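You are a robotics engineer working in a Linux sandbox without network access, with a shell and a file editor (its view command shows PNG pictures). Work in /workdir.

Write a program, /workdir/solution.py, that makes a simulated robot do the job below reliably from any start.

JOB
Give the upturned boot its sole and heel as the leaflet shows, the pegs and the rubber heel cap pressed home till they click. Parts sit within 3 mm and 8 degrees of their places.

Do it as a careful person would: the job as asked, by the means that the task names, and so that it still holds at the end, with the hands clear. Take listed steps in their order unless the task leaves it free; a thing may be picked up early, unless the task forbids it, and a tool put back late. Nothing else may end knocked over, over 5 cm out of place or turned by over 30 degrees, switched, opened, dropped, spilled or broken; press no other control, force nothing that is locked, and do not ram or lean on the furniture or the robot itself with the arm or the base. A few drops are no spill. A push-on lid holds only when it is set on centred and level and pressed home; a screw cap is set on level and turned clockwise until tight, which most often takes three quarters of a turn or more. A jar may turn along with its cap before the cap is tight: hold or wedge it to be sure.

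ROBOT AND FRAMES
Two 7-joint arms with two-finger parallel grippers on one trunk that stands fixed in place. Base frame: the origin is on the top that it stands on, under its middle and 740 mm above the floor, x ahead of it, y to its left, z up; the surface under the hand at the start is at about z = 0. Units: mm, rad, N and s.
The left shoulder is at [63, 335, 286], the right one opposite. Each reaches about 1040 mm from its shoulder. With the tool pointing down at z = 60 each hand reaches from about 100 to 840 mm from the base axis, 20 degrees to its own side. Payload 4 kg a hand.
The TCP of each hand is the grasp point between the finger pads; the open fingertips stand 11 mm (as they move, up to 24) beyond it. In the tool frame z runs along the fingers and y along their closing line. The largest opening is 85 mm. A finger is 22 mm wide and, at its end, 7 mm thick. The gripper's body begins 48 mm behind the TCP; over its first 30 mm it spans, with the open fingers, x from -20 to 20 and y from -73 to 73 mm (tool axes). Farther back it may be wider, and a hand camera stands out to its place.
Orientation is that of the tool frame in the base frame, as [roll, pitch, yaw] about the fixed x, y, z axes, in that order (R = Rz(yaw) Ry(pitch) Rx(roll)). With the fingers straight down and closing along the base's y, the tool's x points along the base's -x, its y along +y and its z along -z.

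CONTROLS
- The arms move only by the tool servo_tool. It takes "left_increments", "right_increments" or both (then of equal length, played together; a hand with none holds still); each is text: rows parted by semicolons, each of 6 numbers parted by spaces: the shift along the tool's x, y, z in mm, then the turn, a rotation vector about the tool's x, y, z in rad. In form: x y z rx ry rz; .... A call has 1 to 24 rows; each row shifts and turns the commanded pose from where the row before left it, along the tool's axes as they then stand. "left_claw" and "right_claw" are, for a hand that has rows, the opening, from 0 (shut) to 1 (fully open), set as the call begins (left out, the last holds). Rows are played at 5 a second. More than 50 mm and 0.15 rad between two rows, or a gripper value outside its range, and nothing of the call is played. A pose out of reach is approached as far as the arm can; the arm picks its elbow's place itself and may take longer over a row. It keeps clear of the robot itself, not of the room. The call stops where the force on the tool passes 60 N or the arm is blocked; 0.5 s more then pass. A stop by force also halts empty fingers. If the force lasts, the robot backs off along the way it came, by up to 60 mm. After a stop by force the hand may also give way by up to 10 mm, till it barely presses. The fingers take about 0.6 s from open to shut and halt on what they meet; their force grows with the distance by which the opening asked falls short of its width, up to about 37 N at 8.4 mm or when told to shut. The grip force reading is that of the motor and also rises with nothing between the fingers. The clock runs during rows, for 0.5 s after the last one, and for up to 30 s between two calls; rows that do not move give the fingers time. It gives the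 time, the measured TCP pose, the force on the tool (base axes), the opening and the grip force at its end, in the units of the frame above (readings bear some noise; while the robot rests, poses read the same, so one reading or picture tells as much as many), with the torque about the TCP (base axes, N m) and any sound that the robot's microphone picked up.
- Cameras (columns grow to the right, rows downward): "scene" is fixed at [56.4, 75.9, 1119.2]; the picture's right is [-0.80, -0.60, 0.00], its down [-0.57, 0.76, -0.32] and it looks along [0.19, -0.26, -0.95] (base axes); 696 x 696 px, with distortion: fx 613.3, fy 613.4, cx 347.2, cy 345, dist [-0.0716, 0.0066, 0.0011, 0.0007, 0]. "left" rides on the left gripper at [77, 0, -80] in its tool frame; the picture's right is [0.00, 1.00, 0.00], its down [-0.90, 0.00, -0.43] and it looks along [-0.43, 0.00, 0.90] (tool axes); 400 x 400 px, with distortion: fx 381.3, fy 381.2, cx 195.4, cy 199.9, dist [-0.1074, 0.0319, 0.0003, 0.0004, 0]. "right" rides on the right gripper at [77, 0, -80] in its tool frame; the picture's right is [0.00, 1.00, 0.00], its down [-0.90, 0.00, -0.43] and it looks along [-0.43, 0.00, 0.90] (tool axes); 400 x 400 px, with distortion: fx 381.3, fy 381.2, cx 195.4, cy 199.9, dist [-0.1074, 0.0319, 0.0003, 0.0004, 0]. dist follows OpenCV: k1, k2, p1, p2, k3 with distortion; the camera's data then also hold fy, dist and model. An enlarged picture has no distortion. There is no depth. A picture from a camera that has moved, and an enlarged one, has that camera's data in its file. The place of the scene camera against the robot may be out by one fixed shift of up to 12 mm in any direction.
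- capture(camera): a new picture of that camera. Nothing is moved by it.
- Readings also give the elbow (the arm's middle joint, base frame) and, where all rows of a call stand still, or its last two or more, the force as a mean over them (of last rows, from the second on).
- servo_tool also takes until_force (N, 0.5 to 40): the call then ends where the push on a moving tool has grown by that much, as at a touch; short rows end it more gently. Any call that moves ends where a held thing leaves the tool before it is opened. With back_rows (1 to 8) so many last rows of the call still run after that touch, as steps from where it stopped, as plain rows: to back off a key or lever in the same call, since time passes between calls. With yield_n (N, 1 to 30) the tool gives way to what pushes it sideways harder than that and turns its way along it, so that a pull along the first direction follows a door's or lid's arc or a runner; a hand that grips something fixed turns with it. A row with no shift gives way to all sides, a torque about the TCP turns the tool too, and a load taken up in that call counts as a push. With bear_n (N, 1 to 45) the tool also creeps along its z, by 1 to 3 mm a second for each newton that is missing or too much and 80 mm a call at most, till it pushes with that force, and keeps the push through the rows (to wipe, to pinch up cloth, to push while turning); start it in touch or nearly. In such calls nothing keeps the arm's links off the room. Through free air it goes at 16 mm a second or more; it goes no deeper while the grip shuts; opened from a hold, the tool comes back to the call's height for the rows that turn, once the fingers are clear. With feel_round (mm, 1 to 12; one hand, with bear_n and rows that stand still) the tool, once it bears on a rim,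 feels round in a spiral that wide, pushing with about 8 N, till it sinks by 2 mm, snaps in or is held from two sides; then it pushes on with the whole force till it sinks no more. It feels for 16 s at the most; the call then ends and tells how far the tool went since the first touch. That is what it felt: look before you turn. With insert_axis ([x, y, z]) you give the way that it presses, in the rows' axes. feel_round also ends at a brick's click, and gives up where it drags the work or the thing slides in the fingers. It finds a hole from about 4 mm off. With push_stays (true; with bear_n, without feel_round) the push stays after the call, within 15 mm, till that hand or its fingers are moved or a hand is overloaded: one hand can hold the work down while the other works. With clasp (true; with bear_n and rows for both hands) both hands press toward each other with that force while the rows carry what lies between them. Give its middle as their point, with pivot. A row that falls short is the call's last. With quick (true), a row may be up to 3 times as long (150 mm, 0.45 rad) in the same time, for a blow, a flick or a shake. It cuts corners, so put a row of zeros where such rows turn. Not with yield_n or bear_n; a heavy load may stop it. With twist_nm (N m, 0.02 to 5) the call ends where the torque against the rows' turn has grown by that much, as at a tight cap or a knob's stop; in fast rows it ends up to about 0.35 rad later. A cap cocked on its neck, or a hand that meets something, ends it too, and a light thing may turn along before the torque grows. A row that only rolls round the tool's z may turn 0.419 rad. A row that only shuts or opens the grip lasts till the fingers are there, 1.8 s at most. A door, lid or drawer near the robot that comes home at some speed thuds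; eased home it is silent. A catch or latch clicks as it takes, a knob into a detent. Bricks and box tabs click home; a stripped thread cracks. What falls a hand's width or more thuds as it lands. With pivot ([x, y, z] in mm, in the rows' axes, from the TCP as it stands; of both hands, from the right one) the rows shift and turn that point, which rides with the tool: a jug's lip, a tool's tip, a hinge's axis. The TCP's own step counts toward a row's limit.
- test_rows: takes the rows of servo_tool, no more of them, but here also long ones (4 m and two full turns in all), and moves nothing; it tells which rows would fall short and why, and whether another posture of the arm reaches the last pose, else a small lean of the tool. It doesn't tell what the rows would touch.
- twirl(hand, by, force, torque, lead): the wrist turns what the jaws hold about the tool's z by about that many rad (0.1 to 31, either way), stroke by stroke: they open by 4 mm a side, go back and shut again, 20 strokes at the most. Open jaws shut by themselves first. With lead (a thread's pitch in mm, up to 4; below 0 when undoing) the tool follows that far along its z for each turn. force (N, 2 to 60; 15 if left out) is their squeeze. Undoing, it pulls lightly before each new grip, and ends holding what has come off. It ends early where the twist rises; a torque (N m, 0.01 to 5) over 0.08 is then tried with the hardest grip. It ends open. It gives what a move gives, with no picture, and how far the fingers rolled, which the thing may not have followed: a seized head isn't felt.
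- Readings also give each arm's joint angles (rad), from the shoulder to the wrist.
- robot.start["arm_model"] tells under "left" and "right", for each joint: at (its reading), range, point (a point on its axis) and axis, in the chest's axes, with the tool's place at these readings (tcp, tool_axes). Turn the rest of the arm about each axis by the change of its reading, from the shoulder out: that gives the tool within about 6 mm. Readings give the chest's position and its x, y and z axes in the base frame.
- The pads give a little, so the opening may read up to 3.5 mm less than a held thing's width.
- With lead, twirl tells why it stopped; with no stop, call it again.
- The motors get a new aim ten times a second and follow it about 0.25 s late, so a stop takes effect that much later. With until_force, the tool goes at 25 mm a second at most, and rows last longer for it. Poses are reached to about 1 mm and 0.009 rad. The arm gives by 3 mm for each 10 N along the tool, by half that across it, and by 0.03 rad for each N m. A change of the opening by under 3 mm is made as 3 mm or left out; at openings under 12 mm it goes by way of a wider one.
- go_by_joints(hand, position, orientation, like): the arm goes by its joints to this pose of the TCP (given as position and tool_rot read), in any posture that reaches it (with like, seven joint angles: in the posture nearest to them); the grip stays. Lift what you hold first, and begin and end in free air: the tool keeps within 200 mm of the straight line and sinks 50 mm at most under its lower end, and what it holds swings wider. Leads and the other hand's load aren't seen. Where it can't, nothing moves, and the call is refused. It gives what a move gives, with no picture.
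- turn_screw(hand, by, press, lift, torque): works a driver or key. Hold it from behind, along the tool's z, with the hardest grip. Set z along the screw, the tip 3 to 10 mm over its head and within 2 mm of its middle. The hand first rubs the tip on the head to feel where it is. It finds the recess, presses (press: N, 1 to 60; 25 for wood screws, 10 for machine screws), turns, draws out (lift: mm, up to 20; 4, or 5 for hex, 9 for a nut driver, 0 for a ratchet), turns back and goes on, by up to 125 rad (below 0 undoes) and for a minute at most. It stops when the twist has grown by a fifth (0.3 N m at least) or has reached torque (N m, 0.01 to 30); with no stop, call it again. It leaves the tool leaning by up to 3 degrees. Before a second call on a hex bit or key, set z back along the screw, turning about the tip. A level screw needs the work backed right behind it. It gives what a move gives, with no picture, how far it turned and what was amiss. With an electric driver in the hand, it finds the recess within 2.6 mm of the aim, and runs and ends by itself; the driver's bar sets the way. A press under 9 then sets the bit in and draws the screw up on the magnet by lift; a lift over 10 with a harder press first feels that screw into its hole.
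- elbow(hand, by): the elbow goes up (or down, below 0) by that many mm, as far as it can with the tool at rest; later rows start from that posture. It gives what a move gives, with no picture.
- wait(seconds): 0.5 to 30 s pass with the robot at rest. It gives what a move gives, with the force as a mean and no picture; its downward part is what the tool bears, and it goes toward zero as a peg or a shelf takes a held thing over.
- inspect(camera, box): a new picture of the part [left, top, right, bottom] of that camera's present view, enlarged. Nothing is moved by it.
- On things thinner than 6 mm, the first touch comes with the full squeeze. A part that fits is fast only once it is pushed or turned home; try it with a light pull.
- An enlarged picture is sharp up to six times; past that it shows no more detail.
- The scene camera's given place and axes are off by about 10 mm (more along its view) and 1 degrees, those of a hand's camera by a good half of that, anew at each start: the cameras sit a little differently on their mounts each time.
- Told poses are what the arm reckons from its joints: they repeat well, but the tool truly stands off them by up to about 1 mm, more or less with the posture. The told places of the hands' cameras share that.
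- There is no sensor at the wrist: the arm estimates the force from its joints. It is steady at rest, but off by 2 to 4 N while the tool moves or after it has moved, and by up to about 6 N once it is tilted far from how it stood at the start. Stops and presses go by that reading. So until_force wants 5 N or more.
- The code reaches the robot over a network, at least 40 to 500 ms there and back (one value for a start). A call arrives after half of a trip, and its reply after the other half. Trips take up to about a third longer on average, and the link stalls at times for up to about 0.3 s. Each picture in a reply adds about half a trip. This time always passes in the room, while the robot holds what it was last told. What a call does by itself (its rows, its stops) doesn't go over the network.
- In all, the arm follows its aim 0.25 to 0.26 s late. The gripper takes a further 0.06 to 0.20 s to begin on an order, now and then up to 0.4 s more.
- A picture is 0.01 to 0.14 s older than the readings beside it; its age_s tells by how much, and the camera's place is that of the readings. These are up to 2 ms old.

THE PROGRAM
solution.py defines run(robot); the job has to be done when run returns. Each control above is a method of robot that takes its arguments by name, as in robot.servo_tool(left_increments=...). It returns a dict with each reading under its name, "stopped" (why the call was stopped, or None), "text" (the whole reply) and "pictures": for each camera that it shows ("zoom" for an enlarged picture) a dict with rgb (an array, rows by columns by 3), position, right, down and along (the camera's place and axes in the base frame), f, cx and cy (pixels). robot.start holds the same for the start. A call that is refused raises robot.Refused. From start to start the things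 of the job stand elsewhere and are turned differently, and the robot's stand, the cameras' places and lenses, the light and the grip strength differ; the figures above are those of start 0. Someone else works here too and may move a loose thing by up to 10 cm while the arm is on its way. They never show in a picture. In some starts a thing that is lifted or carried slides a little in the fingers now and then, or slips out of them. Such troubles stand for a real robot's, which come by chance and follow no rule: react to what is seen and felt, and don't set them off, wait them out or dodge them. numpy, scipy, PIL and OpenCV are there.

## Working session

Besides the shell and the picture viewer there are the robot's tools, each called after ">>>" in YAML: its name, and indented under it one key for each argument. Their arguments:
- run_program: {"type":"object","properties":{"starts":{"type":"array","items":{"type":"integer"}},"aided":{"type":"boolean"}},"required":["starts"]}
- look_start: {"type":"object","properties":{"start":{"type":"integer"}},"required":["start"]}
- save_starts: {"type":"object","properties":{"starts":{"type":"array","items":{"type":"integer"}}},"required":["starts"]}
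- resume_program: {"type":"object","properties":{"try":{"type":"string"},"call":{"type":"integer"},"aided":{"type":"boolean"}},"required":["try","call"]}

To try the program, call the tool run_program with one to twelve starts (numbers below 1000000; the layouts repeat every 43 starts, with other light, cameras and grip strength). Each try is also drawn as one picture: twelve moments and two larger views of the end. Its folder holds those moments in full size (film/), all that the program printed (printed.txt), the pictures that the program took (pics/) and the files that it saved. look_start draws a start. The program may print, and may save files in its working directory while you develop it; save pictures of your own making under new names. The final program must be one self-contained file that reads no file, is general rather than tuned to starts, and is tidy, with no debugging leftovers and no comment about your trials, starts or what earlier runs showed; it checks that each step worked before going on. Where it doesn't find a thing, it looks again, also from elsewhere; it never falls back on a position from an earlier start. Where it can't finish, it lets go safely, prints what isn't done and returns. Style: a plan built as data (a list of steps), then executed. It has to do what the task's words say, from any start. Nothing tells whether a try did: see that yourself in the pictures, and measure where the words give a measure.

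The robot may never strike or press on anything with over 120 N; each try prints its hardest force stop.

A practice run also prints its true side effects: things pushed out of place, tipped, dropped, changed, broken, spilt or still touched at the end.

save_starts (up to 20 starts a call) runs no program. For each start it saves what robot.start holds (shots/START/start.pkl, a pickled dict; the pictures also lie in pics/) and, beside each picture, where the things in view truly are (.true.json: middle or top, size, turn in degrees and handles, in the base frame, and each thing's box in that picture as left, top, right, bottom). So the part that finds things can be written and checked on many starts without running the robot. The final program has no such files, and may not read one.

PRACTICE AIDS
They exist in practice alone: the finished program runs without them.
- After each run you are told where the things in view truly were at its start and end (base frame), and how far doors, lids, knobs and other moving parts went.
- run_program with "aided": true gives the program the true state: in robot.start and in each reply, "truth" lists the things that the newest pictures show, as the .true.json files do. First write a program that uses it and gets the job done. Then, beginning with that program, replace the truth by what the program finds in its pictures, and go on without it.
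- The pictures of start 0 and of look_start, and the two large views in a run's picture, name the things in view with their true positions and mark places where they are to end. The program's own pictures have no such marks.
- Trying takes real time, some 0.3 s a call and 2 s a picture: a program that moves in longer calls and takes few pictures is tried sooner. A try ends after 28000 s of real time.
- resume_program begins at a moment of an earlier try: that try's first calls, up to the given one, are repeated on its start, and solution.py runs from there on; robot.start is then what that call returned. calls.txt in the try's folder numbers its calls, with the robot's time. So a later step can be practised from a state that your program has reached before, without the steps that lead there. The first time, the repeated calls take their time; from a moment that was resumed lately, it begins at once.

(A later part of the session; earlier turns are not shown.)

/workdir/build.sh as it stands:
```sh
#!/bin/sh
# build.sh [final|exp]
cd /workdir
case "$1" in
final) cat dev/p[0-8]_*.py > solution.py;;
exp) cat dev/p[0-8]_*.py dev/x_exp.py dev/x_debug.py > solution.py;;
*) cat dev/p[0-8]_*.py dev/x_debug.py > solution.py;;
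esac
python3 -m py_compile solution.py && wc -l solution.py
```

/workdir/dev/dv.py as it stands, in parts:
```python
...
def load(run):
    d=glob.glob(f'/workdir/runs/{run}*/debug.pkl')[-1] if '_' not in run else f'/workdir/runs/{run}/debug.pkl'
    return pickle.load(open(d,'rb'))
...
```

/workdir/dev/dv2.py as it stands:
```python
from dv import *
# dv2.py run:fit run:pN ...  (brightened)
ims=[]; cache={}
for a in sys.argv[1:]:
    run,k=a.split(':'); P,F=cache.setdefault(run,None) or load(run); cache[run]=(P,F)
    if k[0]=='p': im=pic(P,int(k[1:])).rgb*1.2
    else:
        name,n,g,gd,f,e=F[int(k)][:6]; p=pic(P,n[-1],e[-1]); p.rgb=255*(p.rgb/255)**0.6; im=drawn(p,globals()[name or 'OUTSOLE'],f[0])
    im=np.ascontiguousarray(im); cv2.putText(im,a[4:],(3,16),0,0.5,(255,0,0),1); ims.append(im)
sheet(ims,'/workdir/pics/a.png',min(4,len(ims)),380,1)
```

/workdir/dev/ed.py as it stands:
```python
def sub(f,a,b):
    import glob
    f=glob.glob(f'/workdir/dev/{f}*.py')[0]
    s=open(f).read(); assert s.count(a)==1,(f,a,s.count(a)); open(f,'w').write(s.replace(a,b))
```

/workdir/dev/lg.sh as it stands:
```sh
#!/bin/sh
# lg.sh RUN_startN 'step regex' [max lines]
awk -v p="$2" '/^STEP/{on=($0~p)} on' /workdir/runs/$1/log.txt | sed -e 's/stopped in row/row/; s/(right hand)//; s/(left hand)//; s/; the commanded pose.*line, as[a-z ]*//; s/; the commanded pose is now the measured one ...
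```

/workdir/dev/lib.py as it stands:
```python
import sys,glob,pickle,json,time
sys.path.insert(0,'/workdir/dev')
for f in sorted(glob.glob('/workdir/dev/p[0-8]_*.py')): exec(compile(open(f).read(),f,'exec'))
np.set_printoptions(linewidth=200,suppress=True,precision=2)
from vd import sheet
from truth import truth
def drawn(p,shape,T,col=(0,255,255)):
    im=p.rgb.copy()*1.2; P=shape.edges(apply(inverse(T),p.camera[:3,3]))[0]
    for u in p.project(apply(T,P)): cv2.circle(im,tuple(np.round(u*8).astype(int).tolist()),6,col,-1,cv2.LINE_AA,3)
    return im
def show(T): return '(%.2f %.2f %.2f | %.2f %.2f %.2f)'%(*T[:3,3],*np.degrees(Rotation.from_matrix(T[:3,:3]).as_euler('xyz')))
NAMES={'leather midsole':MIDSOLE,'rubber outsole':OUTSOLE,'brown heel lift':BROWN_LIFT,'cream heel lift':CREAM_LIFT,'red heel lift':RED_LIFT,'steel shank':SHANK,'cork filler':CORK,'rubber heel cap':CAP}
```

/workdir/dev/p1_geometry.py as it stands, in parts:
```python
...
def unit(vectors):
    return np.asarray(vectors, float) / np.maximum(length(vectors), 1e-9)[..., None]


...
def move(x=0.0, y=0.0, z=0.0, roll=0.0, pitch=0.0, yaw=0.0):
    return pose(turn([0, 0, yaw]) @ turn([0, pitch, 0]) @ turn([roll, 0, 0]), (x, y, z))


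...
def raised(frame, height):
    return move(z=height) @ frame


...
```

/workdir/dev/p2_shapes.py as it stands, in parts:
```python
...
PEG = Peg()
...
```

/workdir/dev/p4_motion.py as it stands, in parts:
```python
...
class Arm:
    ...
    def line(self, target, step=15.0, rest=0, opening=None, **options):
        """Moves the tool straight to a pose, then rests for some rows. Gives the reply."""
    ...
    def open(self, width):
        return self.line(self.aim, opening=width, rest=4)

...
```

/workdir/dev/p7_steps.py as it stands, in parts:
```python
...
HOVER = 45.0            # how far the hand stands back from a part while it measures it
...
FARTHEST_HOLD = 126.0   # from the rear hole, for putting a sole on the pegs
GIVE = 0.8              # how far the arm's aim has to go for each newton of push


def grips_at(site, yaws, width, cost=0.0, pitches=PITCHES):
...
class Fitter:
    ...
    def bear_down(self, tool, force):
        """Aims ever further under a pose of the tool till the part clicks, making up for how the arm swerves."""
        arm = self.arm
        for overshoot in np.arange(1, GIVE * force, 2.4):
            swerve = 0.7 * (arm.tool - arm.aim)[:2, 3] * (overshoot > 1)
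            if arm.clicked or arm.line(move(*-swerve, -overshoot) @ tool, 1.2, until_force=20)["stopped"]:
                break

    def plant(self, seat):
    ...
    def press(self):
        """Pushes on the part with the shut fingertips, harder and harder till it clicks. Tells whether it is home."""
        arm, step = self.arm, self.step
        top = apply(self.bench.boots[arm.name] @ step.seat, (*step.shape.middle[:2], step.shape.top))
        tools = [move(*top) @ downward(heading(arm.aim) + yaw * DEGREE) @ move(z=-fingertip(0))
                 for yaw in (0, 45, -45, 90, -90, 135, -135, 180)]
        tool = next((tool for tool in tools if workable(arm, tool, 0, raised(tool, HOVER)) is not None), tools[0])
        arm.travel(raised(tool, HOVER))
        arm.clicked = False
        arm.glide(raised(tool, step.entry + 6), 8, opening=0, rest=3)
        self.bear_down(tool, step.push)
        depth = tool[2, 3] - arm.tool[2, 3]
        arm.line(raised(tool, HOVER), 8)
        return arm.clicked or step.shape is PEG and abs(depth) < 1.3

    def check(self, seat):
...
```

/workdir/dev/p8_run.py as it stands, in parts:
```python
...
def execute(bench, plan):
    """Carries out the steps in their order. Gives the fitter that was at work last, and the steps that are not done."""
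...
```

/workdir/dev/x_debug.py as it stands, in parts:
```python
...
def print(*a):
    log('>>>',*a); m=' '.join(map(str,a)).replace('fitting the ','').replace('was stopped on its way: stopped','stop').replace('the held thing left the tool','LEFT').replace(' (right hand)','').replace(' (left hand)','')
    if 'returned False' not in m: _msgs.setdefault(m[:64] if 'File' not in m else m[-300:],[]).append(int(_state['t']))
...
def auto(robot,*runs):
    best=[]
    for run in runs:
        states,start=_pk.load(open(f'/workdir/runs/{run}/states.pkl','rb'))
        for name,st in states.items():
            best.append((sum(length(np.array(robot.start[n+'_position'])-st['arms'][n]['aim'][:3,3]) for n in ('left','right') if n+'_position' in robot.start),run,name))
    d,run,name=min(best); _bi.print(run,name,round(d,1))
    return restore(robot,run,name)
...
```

```bash
cd /workdir/dev; cat > /tmp/e1.py <<'E'
from ed import *
sub('p7','''GIVE = 0.8              # how far the arm's aim has to go for each newton of push
''','''GIVE = 0.8              # how far the arm's aim has to go for each newton of push
SWERVE = 0.33           # how far an arm that pushes down swerves away from its shoulder, for each mm that it gives
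''')
sub('p7','''        """Aims ever further under a pose of the tool till the part clicks, making up for how the arm swerves."""
        arm = self.arm
        for overshoot in np.arange(1, GIVE * force, 2.4):
            swerve = 0.7 * (arm.tool - arm.aim)[:2, 3] * (overshoot > 1)
            if arm.clicked or arm.line(move(*-swerve, -overshoot) @ tool, 1.2, until_force=20)["stopped"]:
                break
''','''        """Aims ever further under a pose of the tool till the part clicks. Gives the heights over it that were felt."""
        arm, heights = self.arm, []
        inward = unit((arm.linkage.shoulder - tool[:3, 3])[:2])
        for overshoot in np.arange(1, GIVE * force, 2.4):
            give = max(heights[-1] + overshoot, 0) if heights else 0
            if arm.clicked or arm.line(move(*SWERVE * give * inward, -overshoot) @ tool, 1.2, until_force=20)["stopped"]:
                break
            heights.append(arm.tool[2, 3] - tool[2, 3])
        return heights
''')
sub('p7','''        self.bear_down(tool, step.push)
        depth = tool[2, 3] - arm.tool[2, 3]
        arm.line(raised(tool, HOVER), 8)
        return arm.clicked or step.shape is PEG and abs(depth) < 1.3
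''','''        heights = self.bear_down(tool, step.push)
        arm.line(raised(tool, HOVER), 8)
        return arm.clicked or step.shape is PEG and len(heights) > 4 and np.abs(heights).max() < 1.3
''')
E
PYTHONPATH=. python3 /tmp/e1.py
cat > x_exp.py <<'E'
def experiment(robot):
    b,plan=auto(robot,'041_start20','041_start25','041_start37','041_start5','041_start27')
    _bi.print([s.name for s in execute(b,plan[:3 if plan[0].shape is PEG else 1])[1]])
E
cd ..; ./build.sh exp; dev/lg.sh 049_start37 'peg 3' 40 190
```

```text
1836 solution.py
STEP peg 3 call 51
 r travel t207 #52 [ 189.1 -113.8 172.8] err [ 0.06 -0.2 -0.25 -0.3 -0. -0.21] w15.0/0 F[2. 0. 0.] 
 r line t209 #53 [ 189.1 -113.8 172.8] err [-0.16 -0.25 -0.22 0.07 0.23 -0.11] w84.7/0 F[3. 1. 0.] {'opening': 85.0} 
 fit18 PEG_BLOCK p[15] (208.34 -110.41 -0.24 | -0.01 -0.06 77.24) sup 0.98 moved [-0.03 0.1 -0.24 -0.02 -0.06 -0.76]
 fit19 PEG_BLOCK p[16] (208.34 -110.49 -0.41 | -0.10 -1.15 77.16) sup 0.98 moved [-0.38 0.01 -0.17 -0.08 -1.09 -0.08]
 grip right (-0.05 0.03 40.14 | 180.00 10.00 -30.00) pitch -10 cost 0.0 side 1 cpu 0.5
 r travel t215 #56 [ 204.2 -145.5 87.4] err [-0.7 -0.01 0.08 -0.14 0.08 0.2 ] w84.7/0 F[ 1. 1. -1.] 
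 r line t217 #57 [ 204.2 -145.5 87.4] err [-0.44 -0.14 -0.16 0.13 0.08 0.14] w15.3/0 F[-0. 1. -1.] {'opening': 15.0} 
 fit20 PEG p[17] (199.20 -149.45 2.76 | -0.37 -0.87 77.16) sup 1.00 moved [ 0.14 0.33 -0.03 -0.27 0.27 0. ]
 r line t219 #59 [ 201.4 -147.3 66.6] err [-0.43 -0.56 -0.24 -0.01 0.12 0.13] w15.3/0 F[-0. -0. 0.] u15 
 r line t221 #60 [ 198.8 -150. 42.9] err [-0.56 0.05 0.29 -0.01 0.12 0.13] w15.3/0 F[ 0. -0. -0.] u8 
 r line t223 #61 [ 198.8 -150. 42.9] err [-0.56 0.05 0.29 -0.01 0.12 0.13] w6.1/20 F[ 0. -0. -1.] {'opening': 0.0} 
 r line t224 #62 [ 198.8 -150. 87.9] err [-0.28 0.13 -0.17 -0.01 0.12 0.13] w6.1/21 F[-0. -1. -2.] 
 fit21 PEG p[18] (199.33 -149.73 48.38 | -0.41 -0.78 77.13) sup 1.00 moved [-0.48 0.06 0.22 -0.04 0.09 -0.03]
 r travel t232 #66 [317. 125.1 202.5] err [ 0.07 -0.11 0.07 0.06 -0.09 0.1 ] w6.1/20 F[ 0. -1. -1.] 
 fit22 PEG p[19] (316.99 124.75 162.97 | 0.12 0.17 119.98) sup 0.92 moved [-0.51 0.29 0.31 0.04 0.11 -0. ]
 r line t233 #68 [317. 125.7 185.2] err [-0.17 -0.02 -0.5 0.04 -0.21 0.11] w6.1/20 F[ 2. 1. -1.] u10 
 r line t235 #69 [317. 125.7 175.2] err [-0.71 0.08 -3.65 0.04 -0.21 0.11] w6.1/21 F[ 1. -1. 6.] u8 
 depth 3.3
 r line t236 #70 [317. 125.7 173.2] err [-0.52 0.28 -4.3 0.04 -0.21 0.11] w6.1/20 F[ 1. -1. 7.] u20 
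 r line t237 #71 [316.8 125.5 170.8] err [-0.31 0.28 -5.75 -0.08 0.02 0.11] w6.1/20 F[ 2. -0. 9.] u20 
 r line t238 #72 [316.8 125.2 168.4] err [ 0.58 0.28 -7.12 -0.14 0.19 0.11] w6.1/20 F[ 3. 2. 10.] u20 
 r line t240 #73 [316.8 124.4 166. ] err [ 1.24 0.28 -6.73 -0.14 0.54 0.11] w6.1/20 F[ 2. 3. 11.] u20 
 r line t241 #74 [316.8 124. 163.6] err [ 1.44 -0.02 -7.98 -0.16 0.54 -0.01] w6.1/20 F[ 1. 3. 10.] u20 
 r line t242 #75 [317. 123.8 161.2] err [ 1.29 0.07 -8.15 -0.16 0.54 -0.01] w6.1/20 F[ 0. 2. 11.] u20 
 r line t244 #76 [317. 125.7 169. ] err [ 0.88 0.09 -0.25 -0.02 0.14 0.11] w6.1/21 F[2. 3. 0.] 
 r line t246 #77 [317. 125.7 169. ] err [-0.12 -0.51 -0.18 -0.02 0.14 0.11] w15.0/0 F[1. 1. 0.] {'opening': 15.1} 
 r line t247 #78 [317. 125.7 214. ] err [ 0.12 -0.22 -0.53 -0.02 0.19 0.11] w15.0/0 F[ 2. 1. -2.] 
>>> peg 3: press
 r travel t248 #79 [317.1 125.4 238.7] err [-0.38 -0.01 -0.05 0.21 -0.11 -0.12] w15.0/0 F[ 1. -0. -0.] 
 r line t250 #80 [317.1 125.4 207.7] err [-0.18 0.19 0.35 0.21 -0.11 -0.12] w0.0/18 F[ 1. -1. -1.] {'opening': 0.0} 
 r line t254 #81 [317.1 125.4 192.7] err [ 1.12 0.79 -3.55 0.03 0.29 -0.12] w0.0/12 F[3. 1. 5.] u20 
 r line t255 #82 [316.6 124.6 190.3] err [ 2.41 0.34 -5.55 -0.09 0.63 -0.06] w0.0/12 F[3. 3. 8.] u20 
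 r line t256 #83 [316.9 123.7 187.9] err [ 3.8 0.32 -7.65 -0.21 0.8 -0.06] w0.0/12 F[ 2. 4. 10.] u20 
 r line t257 #84 [316.9 122.7 185.5] err [ 4.68 1.11 -9.55 -0.26 1.09 -0.18] w0.0/12 F[ 3. 6. 13.] u20 
 r line t258 #85 [316.3 122.1 183.1] err [ 5.6 1.26 -11.65 -0.43 1.32 -0.17] w0.0/12 F[ 3. 6. 15.] u20 
 r line t260 #86 [316.2 121.5 180.7] err [ 7.14 0.87 -13.35 -0.38 1.6 -0.17] w0.0/12 F[ 2. 8. 17.] u20 
 r line t261 #87 [316.5 120.4 178.3] err [ 7.92 1.89 -15.45 -0.6 1.89 -0.17] w0.0/12 F[ 4. 8. 20.] u20 
 r line t263 #88 [317.1 125.4 238.7] err [-0.38 0.29 1.25 0.21 -0.11 -0.12] w0.0/17 F[ 0. 0. -0.] 
```

>>> resume_program:
  try: "041_start37"
  call: 46

```text
start 37: the program ran to its end; ended at 244 s after 75 calls; force stops 0; side effects: none; picture: runs/054_start37/film.png
truly, at the start (base frame, mm): leather midsole middle [487.0, 73.0, 5.0], turned 93.0 degrees; rubber outsole middle [123.0, 156.0, 9.0], turned -132.0 degrees; brown heel lift middle [452.0, -318.0, 19.0], turned -89.0 degrees; cream heel lift middle [450.0, -148.0, 19.0], turned -89.0 degrees; red heel lift middle [451.0, -233.0, 19.0], turned -89.0 degrees; steel shank middle [350.0, -150.0, 19.0], turned -89.0 degrees; cork filler middle [351.0, -235.0, 19.0], turned -89.0 degrees; beech peg middle [217.0, -71.0, 21.0], turned -103.0 degrees; beech peg middle [208.0, -110.0, 21.0], turned -103.0 degrees; beech peg middle [199.0, -149.0, 21.0], turned -103.0 degrees; rubber heel cap middle [352.0, -320.0, 21.0], turned -89.0 degrees; leaflet middle [641.0, 67.0, 133.0], turned -90.0 degrees; heel board middle [396.0, -235.0, 9.0], turned -89.0 degrees
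truly, at the end (base frame, mm): leather midsole middle [487.0, 73.0, 5.0], turned 93.0 degrees; rubber outsole middle [123.0, 156.0, 9.0], turned -132.0 degrees; cream heel lift middle [450.0, -148.0, 19.0], turned -89.0 degrees; steel shank middle [350.0, -150.0, 19.0], turned -89.0 degrees; cork filler middle [351.0, -235.0, 19.0], turned -89.0 degrees; beech peg middle [305.0, 103.0, 152.0], turned -105.0 degrees; beech peg middle [329.0, 104.0, 152.0], turned -120.0 degrees; beech peg middle [317.0, 126.0, 152.0], turned -60.0 degrees; rubber heel cap middle [352.0, -320.0, 21.0], turned -89.0 degrees; sole board middle [267.0, 349.0, 14.0], turned -79.0 degrees; peg block middle [208.0, -110.0, 8.0], turned -103.0 degrees; leaflet middle [641.0, 67.0, 133.0], turned -90.0 degrees; heel board middle [396.0, -235.0, 9.0], turned -89.0 degrees
041_start37 peg 1 0.5
[]
```

```bash
cd /workdir; dev/lg.sh 054_start37 'peg' 200 190 | grep -E 'STEP|depth|u20|u8|snap|press'
```

```text
STEP peg 1 call 5
 r line t148 #15 [216.8 -71.3 42. ] err [-0.3 0.06 -0.05 0.02 0.02 0.15] w15.0/0 F[ 0. -0. 0.] u8 
 r line t159 #23 [305.1 103.1 174.5] err [ 0.31 -0.12 -3.5 0.18 -0.02 0.06] w5.4/20 F[ 0. -2. 6.] u8 
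 depth 3.5
 r line t160 #24 [305.1 103.1 172.5] err [ 0.53 -0.14 -4.5 0.18 -0.02 0.06] w5.4/20 F[-0. -2. 8.] u20 
 r line t161 #25 [303.9 101.1 170.1] err [ 2.33 0. -6.3 0.18 0.38 0. ] w5.4/21 F[ 0. 1. 10.] u20 
 r line t162 #26 [303.6 100.6 167.7] err [ 2.19 -0.27 -7.4 0.18 0.49 0. ] w5.4/21 F[ 0. 0. 11.] u20 
 r line t164 #27 [303.5 100.3 165.3] err [ 2.05 -0.33 -7.8 0.18 0.61 0.06] w5.4/21 F[ 0. 0. 11.] u20 
 r line t165 #28 [303.4 100.1 162.9] err [ 2.51 -0.17 -5.4 0.18 0.38 0. ] w5.4/21 F[-0. 2. 7.] u20 heard: snap
STEP peg 2 call 30
 r line t182 #39 [ 208. -110.6 42.1] err [-0.32 -0.27 -0.04 -0.12 0.16 0.11] w15.0/0 F[ 2. -1. -1.] u8 
 r line t194 #47 [328.7 103.4 174.5] err [ 0.37 -0.12 -3.91 0.03 -0.05 0.06] w5.4/20 F[ 0. -2. 5.] u8 
 depth 3.1
 r line t195 #48 [328.7 103.4 172.5] err [ 0.3 -0.33 -4.81 0.03 -0.05 0.06] w5.4/20 F[-0. -2. 6.] u20 
 r line t196 #49 [327.5 101.3 170.1] err [ 2.33 -0.58 -6.3 0.16 0.35 0.12] w5.4/20 F[ 0. -1. 8.] u20 
 r line t197 #50 [327.2 100.9 167.7] err [ 2.11 -0.55 -7.2 0.16 0.41 0.12] w5.4/20 F[1. 0. 9.] u20 
 r line t198 #51 [327.1 100.7 165.3] err [ 2.26 -0.62 -7.5 0.16 0.35 0.12] w5.4/20 F[ 0. -1. 11.] u20 
 r line t200 #52 [327. 100.6 162.9] err [ 2.63 -0.79 -5.5 0.16 0.35 0.12] w5.4/21 F[ 1. -1. 9.] u20 heard: snap
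STEP peg 3 call 54
 r line t222 #63 [ 198.9 -150. 43.4] err [-0.13 0.21 0.13 0.14 -0.13 -0.08] w15.3/0 F[ 1. -1. 1.] u8 
 r line t236 #72 [317.2 125.5 175.8] err [-0.68 0.28 -3.77 0.21 -0.14 0.17] w6.1/20 F[1. 0. 6.] u8 
 depth 3.2
 r line t237 #73 [317.2 125.5 173.8] err [-0.59 0.08 -4.39 0.21 -0.14 0.17] w6.1/20 F[ 1. -0. 8.] u20 
 r line t238 #74 [316.1 123.6 171.4] err [ 0.75 0.79 -6.36 -0.15 0.44 0.17] w6.1/20 F[ 2. 2. 10.] u20 
 r line t240 #75 [315.8 123.1 169. ] err [ 0.31 1.16 -7.6 -0.15 0.44 0.17] w6.1/20 F[ 2. 1. 12.] u20 
 r line t241 #76 [315.6 122.7 166.6] err [ 0.82 1.38 -6.27 -0.3 0.55 0.28] w6.1/20 F[ 3. 2. 11.] u20 heard: snap
```

>>> resume_program:
  try: "041_start20"
  call: 303

```text
start 20: the program ran to its end; ended at 689 s after 39 calls; force stops 0; side effects: none; picture: runs/055_start20/film.png
truly, at the start (base frame, mm): leather midsole middle [368.0, 288.0, 23.0], turned -86.0 degrees; rubber outsole middle [204.0, 40.0, 10.0], turned 18.0 degrees; brown heel lift middle [445.0, -355.0, 19.0], turned -102.0 degrees; cream heel lift middle [479.0, -189.0, 19.0], turned -102.0 degrees; red heel lift middle [462.0, -272.0, 19.0], turned -102.0 degrees; steel shank middle [382.0, -170.0, 19.0], turned -102.0 degrees; cork filler middle [365.0, -253.0, 19.0], turned -102.0 degrees; beech peg middle [240.0, -86.0, 21.0], turned -96.0 degrees; beech peg middle [236.0, -126.0, 21.0], turned -96.0 degrees; beech peg middle [232.0, -166.0, 21.0], turned -96.0 degrees; rubber heel cap middle [347.0, -336.0, 21.0], turned -102.0 degrees; leaflet middle [646.0, 70.0, 133.0], turned -89.0 degrees; heel board middle [409.0, -262.0, 9.0], turned -102.0 degrees
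truly, at the end (base frame, mm): leather midsole middle [318.0, 46.0, 150.0], turned -90.0 degrees; rubber outsole middle [317.0, 47.0, 154.0], turned -90.0 degrees; brown heel lift middle [316.0, 115.0, 154.0], turned -90.0 degrees; cream heel lift middle [316.0, 115.0, 159.0], turned -90.0 degrees; red heel lift middle [317.0, 115.0, 163.0], turned -90.0 degrees; beech peg middle [329.0, 104.0, 152.0], turned -90.0 degrees; beech peg middle [317.0, 126.0, 152.0], turned -60.0 degrees; rubber heel cap middle [317.0, 113.0, 170.0], turned -90.0 degrees; sole board middle [294.0, 311.0, 14.0], turned -93.0 degrees; peg block middle [236.0, -126.0, 8.0], turned -96.0 degrees; leaflet middle [646.0, 70.0, 133.0], turned -89.0 degrees; heel board middle [409.0, -262.0, 9.0], turned -102.0 degrees
041_start20 rubber heel cap 0.9
[]
rubber heel cap: the right arm stop: LEFT; the commanded pose is @653
```

```bash
cd /workdir; dev/lg.sh 055_start20 'cap' 200 190 | tail -32; python3 - <<'E'
import json,glob
f=sorted(glob.glob('/workdir/shots/0/**/*.true.json',recursive=True))[0]
d=json.load(open(f)); print(f); print(json.dumps(d)[:900])
E
grep -h "left the tool" runs/041_start*/log.txt | cut -c1-120 | head -30
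```

```text
 fit2 CAP p[20, 21] (349.64 -323.86 16.85 | 0.15 0.05 -101.55) sup 0.85 moved [ 0.18 0.31 1.32 -0.28 -0.76 -0.04]
 r line t644 #27 [ 347. -336.3 63.3] err [ 0. 0.37 0.02 0.27 -0.15 -0.04] w56.3/0 F[-2. -0. -0.] u15 
 r line t646 #28 [ 347. -336.3 39.3] err [ 0.22 0.24 0.12 0.27 -0.15 -0.04] w56.3/0 F[-0. -2. 0.] u8 
 r line t648 #29 [ 347. -336.3 39.3] err [ 0.16 -0.06 -0.18 -0.03 -0.04 -0.04] w45.2/26 F[ 0. -1. 0.] {'opening': 27.0} 
 r line t650 #30 [ 347. -336.3 84.3] err [ 0.2 0.14 -0.38 -0.03 -0.04 -0.04] w45.2/25 F[-2. 1. -1.] 
 fit3 None p[22] (349.12 -324.45 61.74 | -0.46 0.26 -101.61) sup 0.96 moved [ 0.5 -0.37 -0.35 -0.61 0.21 -0.05]
 r travel t653 #32 [317.4 113.8 212.5] err [ 76.95 117.79 42.03 -0.28 -0.2 2.88] w27.3/0 F[-0. -1. -0.] stopped : the held thing left the tool heard: thud
>>> fitting the rubber heel cap: the right arm was stopped on its way: stopped : the held thing left the tool
 r travel t656 #34 [408.8 -9.5 128.2] err [ 0.17 0.31 0.21 -0.15 0.11 0. ] w27.3/0 F[-0. 1. -1.] 
 r line t658 #35 [408.8 -9.5 128.2] err [ 0.26 0.1 0.21 -0.15 0.23 0. ] w85.3/0 F[-3. 1. -1.] {'opening': 85.0} 
 fit4 CAP p[23] (417.22 -4.99 -1.62 | -0.12 0.25 -96.33) sup 0.98 moved [-0.39 -1.43 -5.07 -0.1 0.26 -6.33]
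 fit5 CAP p[24] (417.59 -4.86 -0.99 | -0.08 0.65 -96.43) sup 1.00 moved [-0.12 0.33 0.54 0.03 0.4 -0.1 ]
 grip right (12.71 -0.57 24.06 | 180.00 10.00 90.00) pitch -10 cost 0.0 side 1 cpu 0.0
 r travel t661 #38 [423.4 -19.1 67.8] err [-0.41 0.38 0.82 -0.06 0.06 -0.01] w85.3/0 F[-1. -0. -1.] 
 r line t663 #39 [423.4 -19.1 67.8] err [-0.26 0.36 0.49 0.06 0.17 -0.01] w56.0/0 F[-1. -0. -2.] {'opening': 56.0} 
 fit6 CAP p[24, 25] (417.75 -5.19 -0.58 | -0.44 0.55 -96.48) sup 1.00 moved [ 0.29 0.23 0.44 -0.36 -0.1 -0.05]
 r line t665 #41 [420.2 -18.7 47.1] err [ 0.07 -0.12 0.54 0.03 0.01 -0.07] w56.0/0 F[-2. 0. 0.] u15 
 r line t667 #42 [415.9 -18. 23.5] err [ 0.2 0.27 -0.1 0.03 -0.04 -0.07] w56.0/0 F[0. 2. 0.] u8 
 r line t669 #43 [415.9 -18. 23.5] err [ 0.31 -0.76 -0.52 0.17 0.01 0.04] w45.2/26 F[1. 2. 2.] {'opening': 27.0} 
 r line t671 #44 [415.9 -18. 68.5] err [-0.53 0.05 -0.06 0.05 0.01 0.04] w45.2/26 F[-2. 1. -5.] 
 fit7 None p[26] (417.04 -5.17 44.11 | -0.30 0.26 -97.32) sup 0.94 moved [-0.82 0. 0.05 0.14 -0.17 -0.87]
 r travel t676 #47 [316.9 113. 214.1] err [-0.31 -0.47 -0.67 -0.2 0.22 0.26] w45.2/26 F[-2. 1. -2.] 
 fit8 None p[27] (316.97 125.89 189.73 | -0.12 -0.32 -90.42) sup 0.94 moved [ 0.31 -0.01 -0.35 -0.34 -0.09 -0.18]
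 r line t679 #49 [316.8 113.3 197.4] err [ 0.08 0.12 0.43 0.16 -0.24 -0.16] w46.7/26 F[-1. 1. -2.] u10 
 r line t681 #50 [316.8 113.3 187.4] err [-1.08 -0.22 -3.43 0.2 -0.18 -0.28] w46.7/26 F[-1. 0. 5.] u8 
 depth 3.4
 r line t682 #51 [316.8 113.3 188.6] err [-0.9 -0.21 -2.34 0.28 -0.24 -0.16] w46.7/26 F[-1. 0. 3.] u20 
 r line t683 #52 [316. 111.9 186.2] err [-0.47 -1.5 -4.74 0.31 -0.13 -0.28] w46.7/26 F[-1. 1. 6.] u20 
 r line t684 #53 [315.6 111.3 183.8] err [-0.56 -1.77 -6.96 0.54 0.1 -0.28] w46.7/25 F[-0. 2. 8.] u20 
 r line t686 #54 [315.2 110.6 181.4] err [-0.81 -2.41 -8.23 0.43 0.16 -0.28] w46.7/26 F[-2. 2. 12.] u20 heard: snap
 r line t688 #55 [315.2 110.6 181.4] err [-0.81 -2.51 -8.23 0.33 0.16 -0.17] w56.0/0 F[-1. 2. -1.] {'opening': 56.0} 
 r line t689 #56 [315.2 110.6 226.4] err [-0.7 -0.57 -0.95 -0.05 0.28 -0.05] w56.0/0 F[-1. -1. 0.] 
/workdir/shots/0/pics/000_left.true.json
{"time_s": 0.0, "things": [{"name": "leather midsole", "centre": [363.0, 218.0, 14.0], "size": [186.0, 65.0, 14.0], "yaw": -173.0, "tilt": 2, "foot_top_z": [5.0, 23.0]}, {"name": "rubber outsole", "centre": [132.0, 94.0, 9.0], "size": [186.0, 65.0, 14.0], "yaw": -108.0, "tilt": 11, "foot_top_z": [-9.0, 28.0]}, {"name": "brown heel lift", "centre": [479.0, -531.0, 19.0], "size": [49.0, 51.0, 4.0], "yaw": -86.0, "tilt": 0, "foot_top_z": [17.0, 22.0]}, {"name": "cream heel lift", "centre": [467.0, -361.0, 19.0], "size": [48.0, 50.0, 4.0], "yaw": -86.0, "tilt": 0, "foot_top_z": [17.0, 22.0]}, {"name": "red heel lift", "centre": [473.0, -447.0, 19.0], "size": [48.0, 48.0, 4.0], "yaw": -86.0, "tilt": 0, "foot_top_z": [17.0, 22.0]}, {"name": "steel shank", "centre": [368.0, -370.0, 19.0], "size": [50.0, 12.0, 4.0], "yaw": -86.0, "tilt": 0, "foot_top_z": [17.0, 21.0]}, {"name": "cork filler",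 "c
  r travel t243 #105 [317.1  75.8 209.6] err [-267.47   35.1    57.84    6.54    0.06   37.5 ] w0.0 F[-0. -1.  1.]  stop
>>> fitting the peg 3: the right arm was stopped on its way: stopped (right hand): the held thing left the tool; the com
  r travel t553 #260 [317.1 113.9 211.6] err [166.88 302.1   76.02   0.43   0.27  11.58] w28.1 F[-1.  2.  1.]  stopped (
>>> fitting the cream heel lift: the right arm was stopped on its way: stopped (right hand): the held thing left the too
  r line t317 #148 [397.9 121.4  66.7] err [-0.49  0.27 -0.52 -0.1   0.1   0.1 ] w2.0 F[ 2. -0. -1.]  stopped in row 6 (
>>> fitting the peg 2: the right hand was stopped on its way: stopped in row 6 (right hand): the held thing left the too
  r travel t537 #238 [266.5  64.7 211.9] err [135.65 382.26  20.11  -0.04  -0.37   2.06] w29.3 F[ 0. -0.  0.]  stopped (
>>> fitting the brown heel lift: the right arm was stopped on its way: stopped (right hand): the held thing left the too
  l travel t224 #102 [317.3 125.  207.5] err [198.95  56.7  -20.25   0.65  -0.21  -0.54] w0.0 F[2. 1. 0.]  stopped (left
>>> fitting the peg 3: the left arm was stopped on its way: stopped (left hand): the held thing left the tool; the comma
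```

```bash
cd /workdir; cat dev/dv.py | head -40; grep -nE "fit[0-9]+ (SHANK|None).*sup (0\.[6-9]|1)|>>>|grip " runs/051_start22/log.txt | cut -c1-150 | head -70
```

```text
from lib import *
def load(run):
    d=glob.glob(f'/workdir/runs/{run}*/debug.pkl')[-1] if '_' not in run else f'/workdir/runs/{run}/debug.pkl'
    return pickle.load(open(d,'rb'))
def pic(P,n,error=None):
    r=P[n]; l=Lens(); l.error=r['error'] if error is None else error; l.table_hue=r['hue']; p=Picture(r['data'],l,r['tool'],r['width']); return p
if __name__=='__main__':
    P,F=load(sys.argv[1]); ims=[]
    for a in sys.argv[2:]:
        if a[0]=='p': im=pic(P,int(a[1:])).rgb*1.2
        else:
            k=0 if a[-1]=='a' else -1; name,n,g,gd,f,e=F[int(a.rstrip('a'))][:6]; im=drawn(pic(P,n[k],e[k]),globals()[name],f[0])
        im=np.ascontiguousarray(im); cv2.putText(im,a,(3,16),0,0.6,(255,0,0),2); ims.append(im)
    sheet(ims,'/workdir/pics/a.png',min(4,len(ims)),380,1)
10:   fit6 SHANK p[9] (3.05 -3.29 8.73 | -0.23 0.04 21.23) sup 0.71 moved [-0.4  11.4  -8.27 -0.23  0.04 -2.77]
11:   fit7 SHANK p[9] (8.63 -11.06 16.36 | -7.99 9.62 33.58) sup 0.69 moved [ 1.74  2.28 -0.67 -8.75  8.92 10.21]
12:   fit8 SHANK p[9] (7.74 -9.85 15.11 | -7.56 7.69 31.06) sup 0.68 moved [  1.38   2.98  -2.93 -25.16   8.32   6.43]
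13:   fit9 SHANK p[9] (7.50 -12.87 17.62 | -11.38 2.92 25.26) sup 0.69 moved [-0.17  0.9   0.9   5.78  2.52  1.94]
14:   fit10 SHANK p[9] (9.01 -11.70 16.99 | -7.88 10.51 34.67) sup 0.69 moved [  1.77   1.54   0.5  -10.41  -7.36   9.9 ]
15:   fit11 SHANK p[9] (7.14 -11.85 16.49 | -3.88 -20.06 -3.05) sup 0.82 moved [ -0.72   2.24  -0.41 -12.45  -1.95 -25.75]
20:   fit13 SHANK p[11] (313.67 -86.22 15.65 | 0.00 -0.01 86.76) sup 1.00 moved [ 0.39 -0.23 -1.35  0.   -0.01  2.76]
21:   fit14 SHANK p[12] (313.65 -86.12 15.97 | 0.06 0.01 86.82) sup 1.00 moved [0.09 0.02 0.32 0.06 0.01 0.05]
22:  grip left (-0.16 -0.00 25.92 | 180.00 20.00 180.00) pitch -20 cost 0.0 side 1 cpu 0.2
26:   fit15 SHANK p[12, 13] (314.19 -86.49 17.67 | 0.17 0.17 87.14) sup 1.00 moved [-0.34 -0.56  1.7   0.11  0.16  0.32]
31:   fit16 SHANK p[14] (315.08 -85.66 64.22 | 0.77 2.12 87.95) sup 0.80 moved [ 1.42 -0.83  0.66  0.59  1.96  0.8 ]
32:   fit17 SHANK p[14] (315.26 -84.19 60.94 | 0.47 9.35 87.78) sup 0.83 moved [ 3.11 -0.94 -2.63  0.25  9.19  0.59]
33:   fit18 SHANK p[14] (319.35 -64.19 58.38 | 0.39 -10.29 88.08) sup 0.80 moved [ 22.78  -4.04  -5.14   0.3  -10.45   0.99]
35:>>> fitting the steel shank: the left arm was stopped on its way: stopped (left hand): the held thing left the tool; the commanded pose is now the 
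40:   fit19 SHANK p[16] (236.32 94.77 167.67 | -0.02 -0.02 89.34) sup 0.69 moved [-0.17 -0.8  14.23 -0.02 -0.02  5.34]
41:   fit20 SHANK p[16] (237.66 91.45 179.57 | 7.20 -54.50 80.06) sup 0.88 moved [ -4.55  -2.58  25.5    4.78 -54.62  -0.21]
42:   fit21 SHANK p[17] (238.05 91.41 181.23 | -2.67 -54.70 80.19) sup 0.89 moved [ 1.36 -0.01  0.96 -9.77 -0.2   0.08]
43:  grip right (31.84 -0.00 20.85 | 180.00 -60.00 180.00) pitch 60 cost 3.0 side -1 cpu 0.0
48:>>> fitting the steel shank: it does not lie where it was seen
51:   fit23 SHANK p[19] (235.27 86.67 194.90 | 0.02 0.02 89.54) sup 0.68 moved [-0.57  0.24 14.3   0.02  0.02  5.54]
52:   fit24 SHANK p[19] (236.70 85.25 210.81 | 0.22 -33.00 86.02) sup 0.85 moved [ -2.66  -1.36  29.97   0.8  -33.     2.03]
53:   fit25 SHANK p[20] (236.93 84.22 215.11 | 5.95 -32.66 86.13) sup 0.80 moved [ 1.5  -0.44  4.15  5.79  0.34  0.08]
54:  grip right (15.84 -0.00 20.85 | 180.00 -60.00 180.00) pitch 60 cost 0.0 side -1 cpu 0.1
58:>>> fitting the steel shank: it does not lie where it was seen
61:   fit27 SHANK p[22] (233.13 76.58 238.33 | 0.01 0.01 89.39) sup 0.72 moved [-3.03 -0.22 23.46  0.01  0.01  5.39]
64:   fit30 SHANK p[22] (234.53 75.81 258.06 | -3.72 -43.80 85.54) sup 0.85 moved [ -4.68 -14.19  40.38  13.4  -43.44  -6.52]
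65:   fit31 SHANK p[23] (234.73 75.34 261.42 | -4.07 -41.90 86.04) sup 0.92 moved [ 2.05 -0.4   2.72 -0.01  1.87  0.49]
66:  grip right (31.84 -0.00 20.85 | 180.00 -60.00 180.00) pitch 60 cost 3.0 side -1 cpu 0.0
70:>>> fitting the steel shank: it does not lie where it was seen
79:   fit39 SHANK p[25] (236.34 71.18 272.44 | -0.00 -0.04 89.17) sup 0.66 moved [-0.09 -0.8  11.41 -0.   -0.04  5.17]
80:   fit40 SHANK p[25] (236.03 70.48 267.92 | 4.18 -49.85 84.30) sup 0.92 moved [ -1.96  -0.67   6.36   4.04 -49.82   2.1 ]
81:   fit41 SHANK p[26] (236.16 70.20 268.52 | 4.63 -47.06 84.97) sup 0.89 moved [ 0.36 -0.14  0.6   0.95  2.81  0.23]
82:  grip right (31.84 -0.00 20.85 | 180.00 -60.00 180.00) pitch 60 cost 3.0 side -1 cpu 0.0
86:>>> fitting the steel shank: it does not lie where it was seen
96:   fit49 SHANK p[29] (127.88 20.39 -0.40 | -0.02 0.11 167.95) sup 1.00 moved [  7.62   2.06 -17.4   -0.02   0.12  -0.05]
97:   fit50 SHANK p[30] (127.42 20.50 -1.53 | -0.18 -0.27 167.85) sup 1.00 moved [ 0.47 -0.01 -1.13 -0.15 -0.39 -0.1 ]
98:  grip right (0.00 0.66 21.74 | 180.00 10.00 -90.00) pitch -10 cost 2.5 side 1 cpu 0.5
101:   fit51 SHANK p[30, 31] (127.92 20.13 -0.26 | 0.20 0.20 167.90) sup 1.00 moved [ 0.43  0.49 -0.88  0.37  0.47  0.05]
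106:   fit52 SHANK p[32] (127.19 18.88 39.21 | 1.25 -0.46 168.01) sup 1.00 moved [ 0.01 -0.62 -0.24  0.66 -0.43  0.16]
107:>>> steel shank: set_down
112:>>> steel shank: attempt returned False
115:   fit53 SHANK p[33] (129.18 58.42 -1.01 | 0.02 -0.00 168.24) sup 1.00 moved [ 0.29  4.43 -9.51  0.02 -0.    0.24]
116:   fit54 SHANK p[34] (129.18 58.41 -1.16 | -0.44 0.07 168.31) sup 1.00 moved [-0.    0.02 -0.14 -0.46  0.07  0.07]
117:  grip right (0.00 0.00 23.65 | 180.00 0.00 0.00) pitch 0 cost 0.0 side 1 cpu 0.2
120:   fit55 SHANK p[34, 35] (129.68 58.70 -0.72 | -1.30 0.27 168.46) sup 1.00 moved [-0.43  0.46 -1.27 -0.87  0.21  0.16]
126:>>> fitting the steel shank: the fingers did not close on it
```

```bash
cd /workdir/dev; python3 dv2.py 051_start22:p9 051_start22:11 051_start22:p16 051_start22:21 051_start22:25 051_start22:50 051_start22:52 051_start22:55; sed -n '96,130p' ../runs/051_start22/log.txt | cut -c1-200
```

```text
   fit49 SHANK p[29] (127.88 20.39 -0.40 | -0.02 0.11 167.95) sup 1.00 moved [  7.62   2.06 -17.4   -0.02   0.12  -0.05]
   fit50 SHANK p[30] (127.42 20.50 -1.53 | -0.18 -0.27 167.85) sup 1.00 moved [ 0.47 -0.01 -1.13 -0.15 -0.39 -0.1 ]
  grip right (0.00 0.66 21.74 | 180.00 10.00 -90.00) pitch -10 cost 2.5 side 1 cpu 0.5
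  r travel t397 #75 [130.2  27.3  67.2] err [ 0.22 -0.05 -0.07  0.2   0.03 -0.08] w85.0/0 F[ 0. -2. -1.]   
  r line t399 #76 [130.2  27.3  67.2] err [ 0.22 -0.05 -0.07  0.21  0.03 -0.02] w59.3/0 F[ 0. -2. -1.] {'opening': 59.0}  
   fit51 SHANK p[30, 31] (127.92 20.13 -0.26 | 0.20 0.20 167.90) sup 1.00 moved [ 0.43  0.49 -0.88  0.37  0.47  0.05]
  r line t401 #78 [128.5  23.7  46.5] err [-0.13  0.32  0.3   0.4  -0.   -0.05] w59.3/0 F[-0. -1.  1.] {'until_force': 15.0}  
  r line t404 #79 [127.7  19.6  18.8] err [ 0.62  0.09 -1.99  0.23 -0.17 -0.05] w59.7/0 F[-0. -3.  4.] {'until_force': 8.0}  
  r line t407 #80 [127.7  19.6  18.8] err [ 1.72  0.23 -5.85 -0.13  0.4  -0.05] w44.1/42 F[-1.  0. 11.] {'opening': 30.0}  
  r line t408 #81 [127.7  19.6  63.8] err [ 0.88 -0.11 -0.31  0.1  -0.   -0.05] w44.1/42 F[ 0. -1. -1.]   
   fit52 SHANK p[32] (127.19 18.88 39.21 | 1.25 -0.46 168.01) sup 1.00 moved [ 0.01 -0.62 -0.24  0.66 -0.43  0.16]
>>> steel shank: set_down
  r travel t410 #83 [130.   60.   85.1] err [ 0.16 -0.22  0.6  -0.08 -0.08  0.06] w44.1/43 F[ 0. -1. -0.]   
  r line t414 #84 [130.   60.   25.1] err [-0.08 -0.22 -0.78 -0.08  0.03  0.06] w44.1/43 F[ 0. -2. -0.] {'until_force': 7.0}  
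  r line t416 #85 [130.   60.   25.1] err [-0.24 -0.17 -0.55 -0.08  0.03  0.06] w59.3/0 F[ 0. -1.  0.] {'opening': 59.0}  
  r line t418 #86 [132.5  71.5  91.6] err [-0.27 -0.03 -0.57 -0.08  0.03  0.06] w59.3/0 F[-0. -1. -0.]   
>>> steel shank: attempt returned False
  r travel t419 #87 [131.8  75.1 116.9] err [-0.14  0.18  0.32 -0.09 -0.23  0.06] w59.3/0 F[-0. -1. -0.]   
  r line t421 #88 [131.8  75.1 116.9] err [ 0.06  0.13  0.32 -0.09 -0.23  0.06] w85.0/0 F[-0. -1. -0.] {'opening': 85.0}  
   fit53 SHANK p[33] (129.18 58.42 -1.01 | 0.02 -0.00 168.24) sup 1.00 moved [ 0.29  4.43 -9.51  0.02 -0.    0.24]
   fit54 SHANK p[34] (129.18 58.41 -1.16 | -0.44 0.07 168.31) sup 1.00 moved [-0.    0.02 -0.14 -0.46  0.07  0.07]
  grip right (0.00 0.00 23.65 | 180.00 0.00 0.00) pitch 0 cost 0.0 side 1 cpu 0.2
  r travel t429 #92 [129.2  58.7  69.7] err [ 0.05 -0.02  0.1   0.18 -0.16  0.03] w85.0/0 F[ 0.  0. -0.]   
  r line t431 #93 [129.2  58.7  69.7] err [-0.05  0.    0.2   0.18 -0.16  0.03] w20.7/0 F[ 0. -0. -0.] {'opening': 21.0}  
   fit55 SHANK p[34, 35] (129.68 58.70 -0.72 | -1.30 0.27 168.46) sup 1.00 moved [-0.43  0.46 -1.27 -0.87  0.21  0.16]
  r line t433 #95 [129.2  57.7  48.8] err [ 0.19 -0.22 -0.48  0.35  0.1   0.19] w20.7/0 F[ 0. -0.  0.] {'until_force': 15.0}  
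  r line t437 #96 [129.5  58.2  20.8] err [-0.02  0.29 -3.47  0.35  0.16  0.19] w21.1/1 F[-0. -2.  7.] {'until_force': 8.0}  
  r line t438 #97 [129.5  58.2  20.8] err [ 0.12  0.63 -6.56 -0.39  0.16  0.08] w0.0/32 F[-0. -4. 16.] {'opening': 0.0}  
  r line t441 #98 [129.5  58.2  20.8] err [ 0.2   0.52 -6.96 -0.22  0.04  0.13] w20.7/0 F[ 0. -2. -0.] {'opening': 21.0}  
  r line t442 #99 [129.2  57.7  44.8] err [ 0.04  0.53 -0.37 -0.28  0.1   0.19] w20.7/0 F[-0. -1. -0.]   
>>> fitting the steel shank: the fingers did not close on it
```

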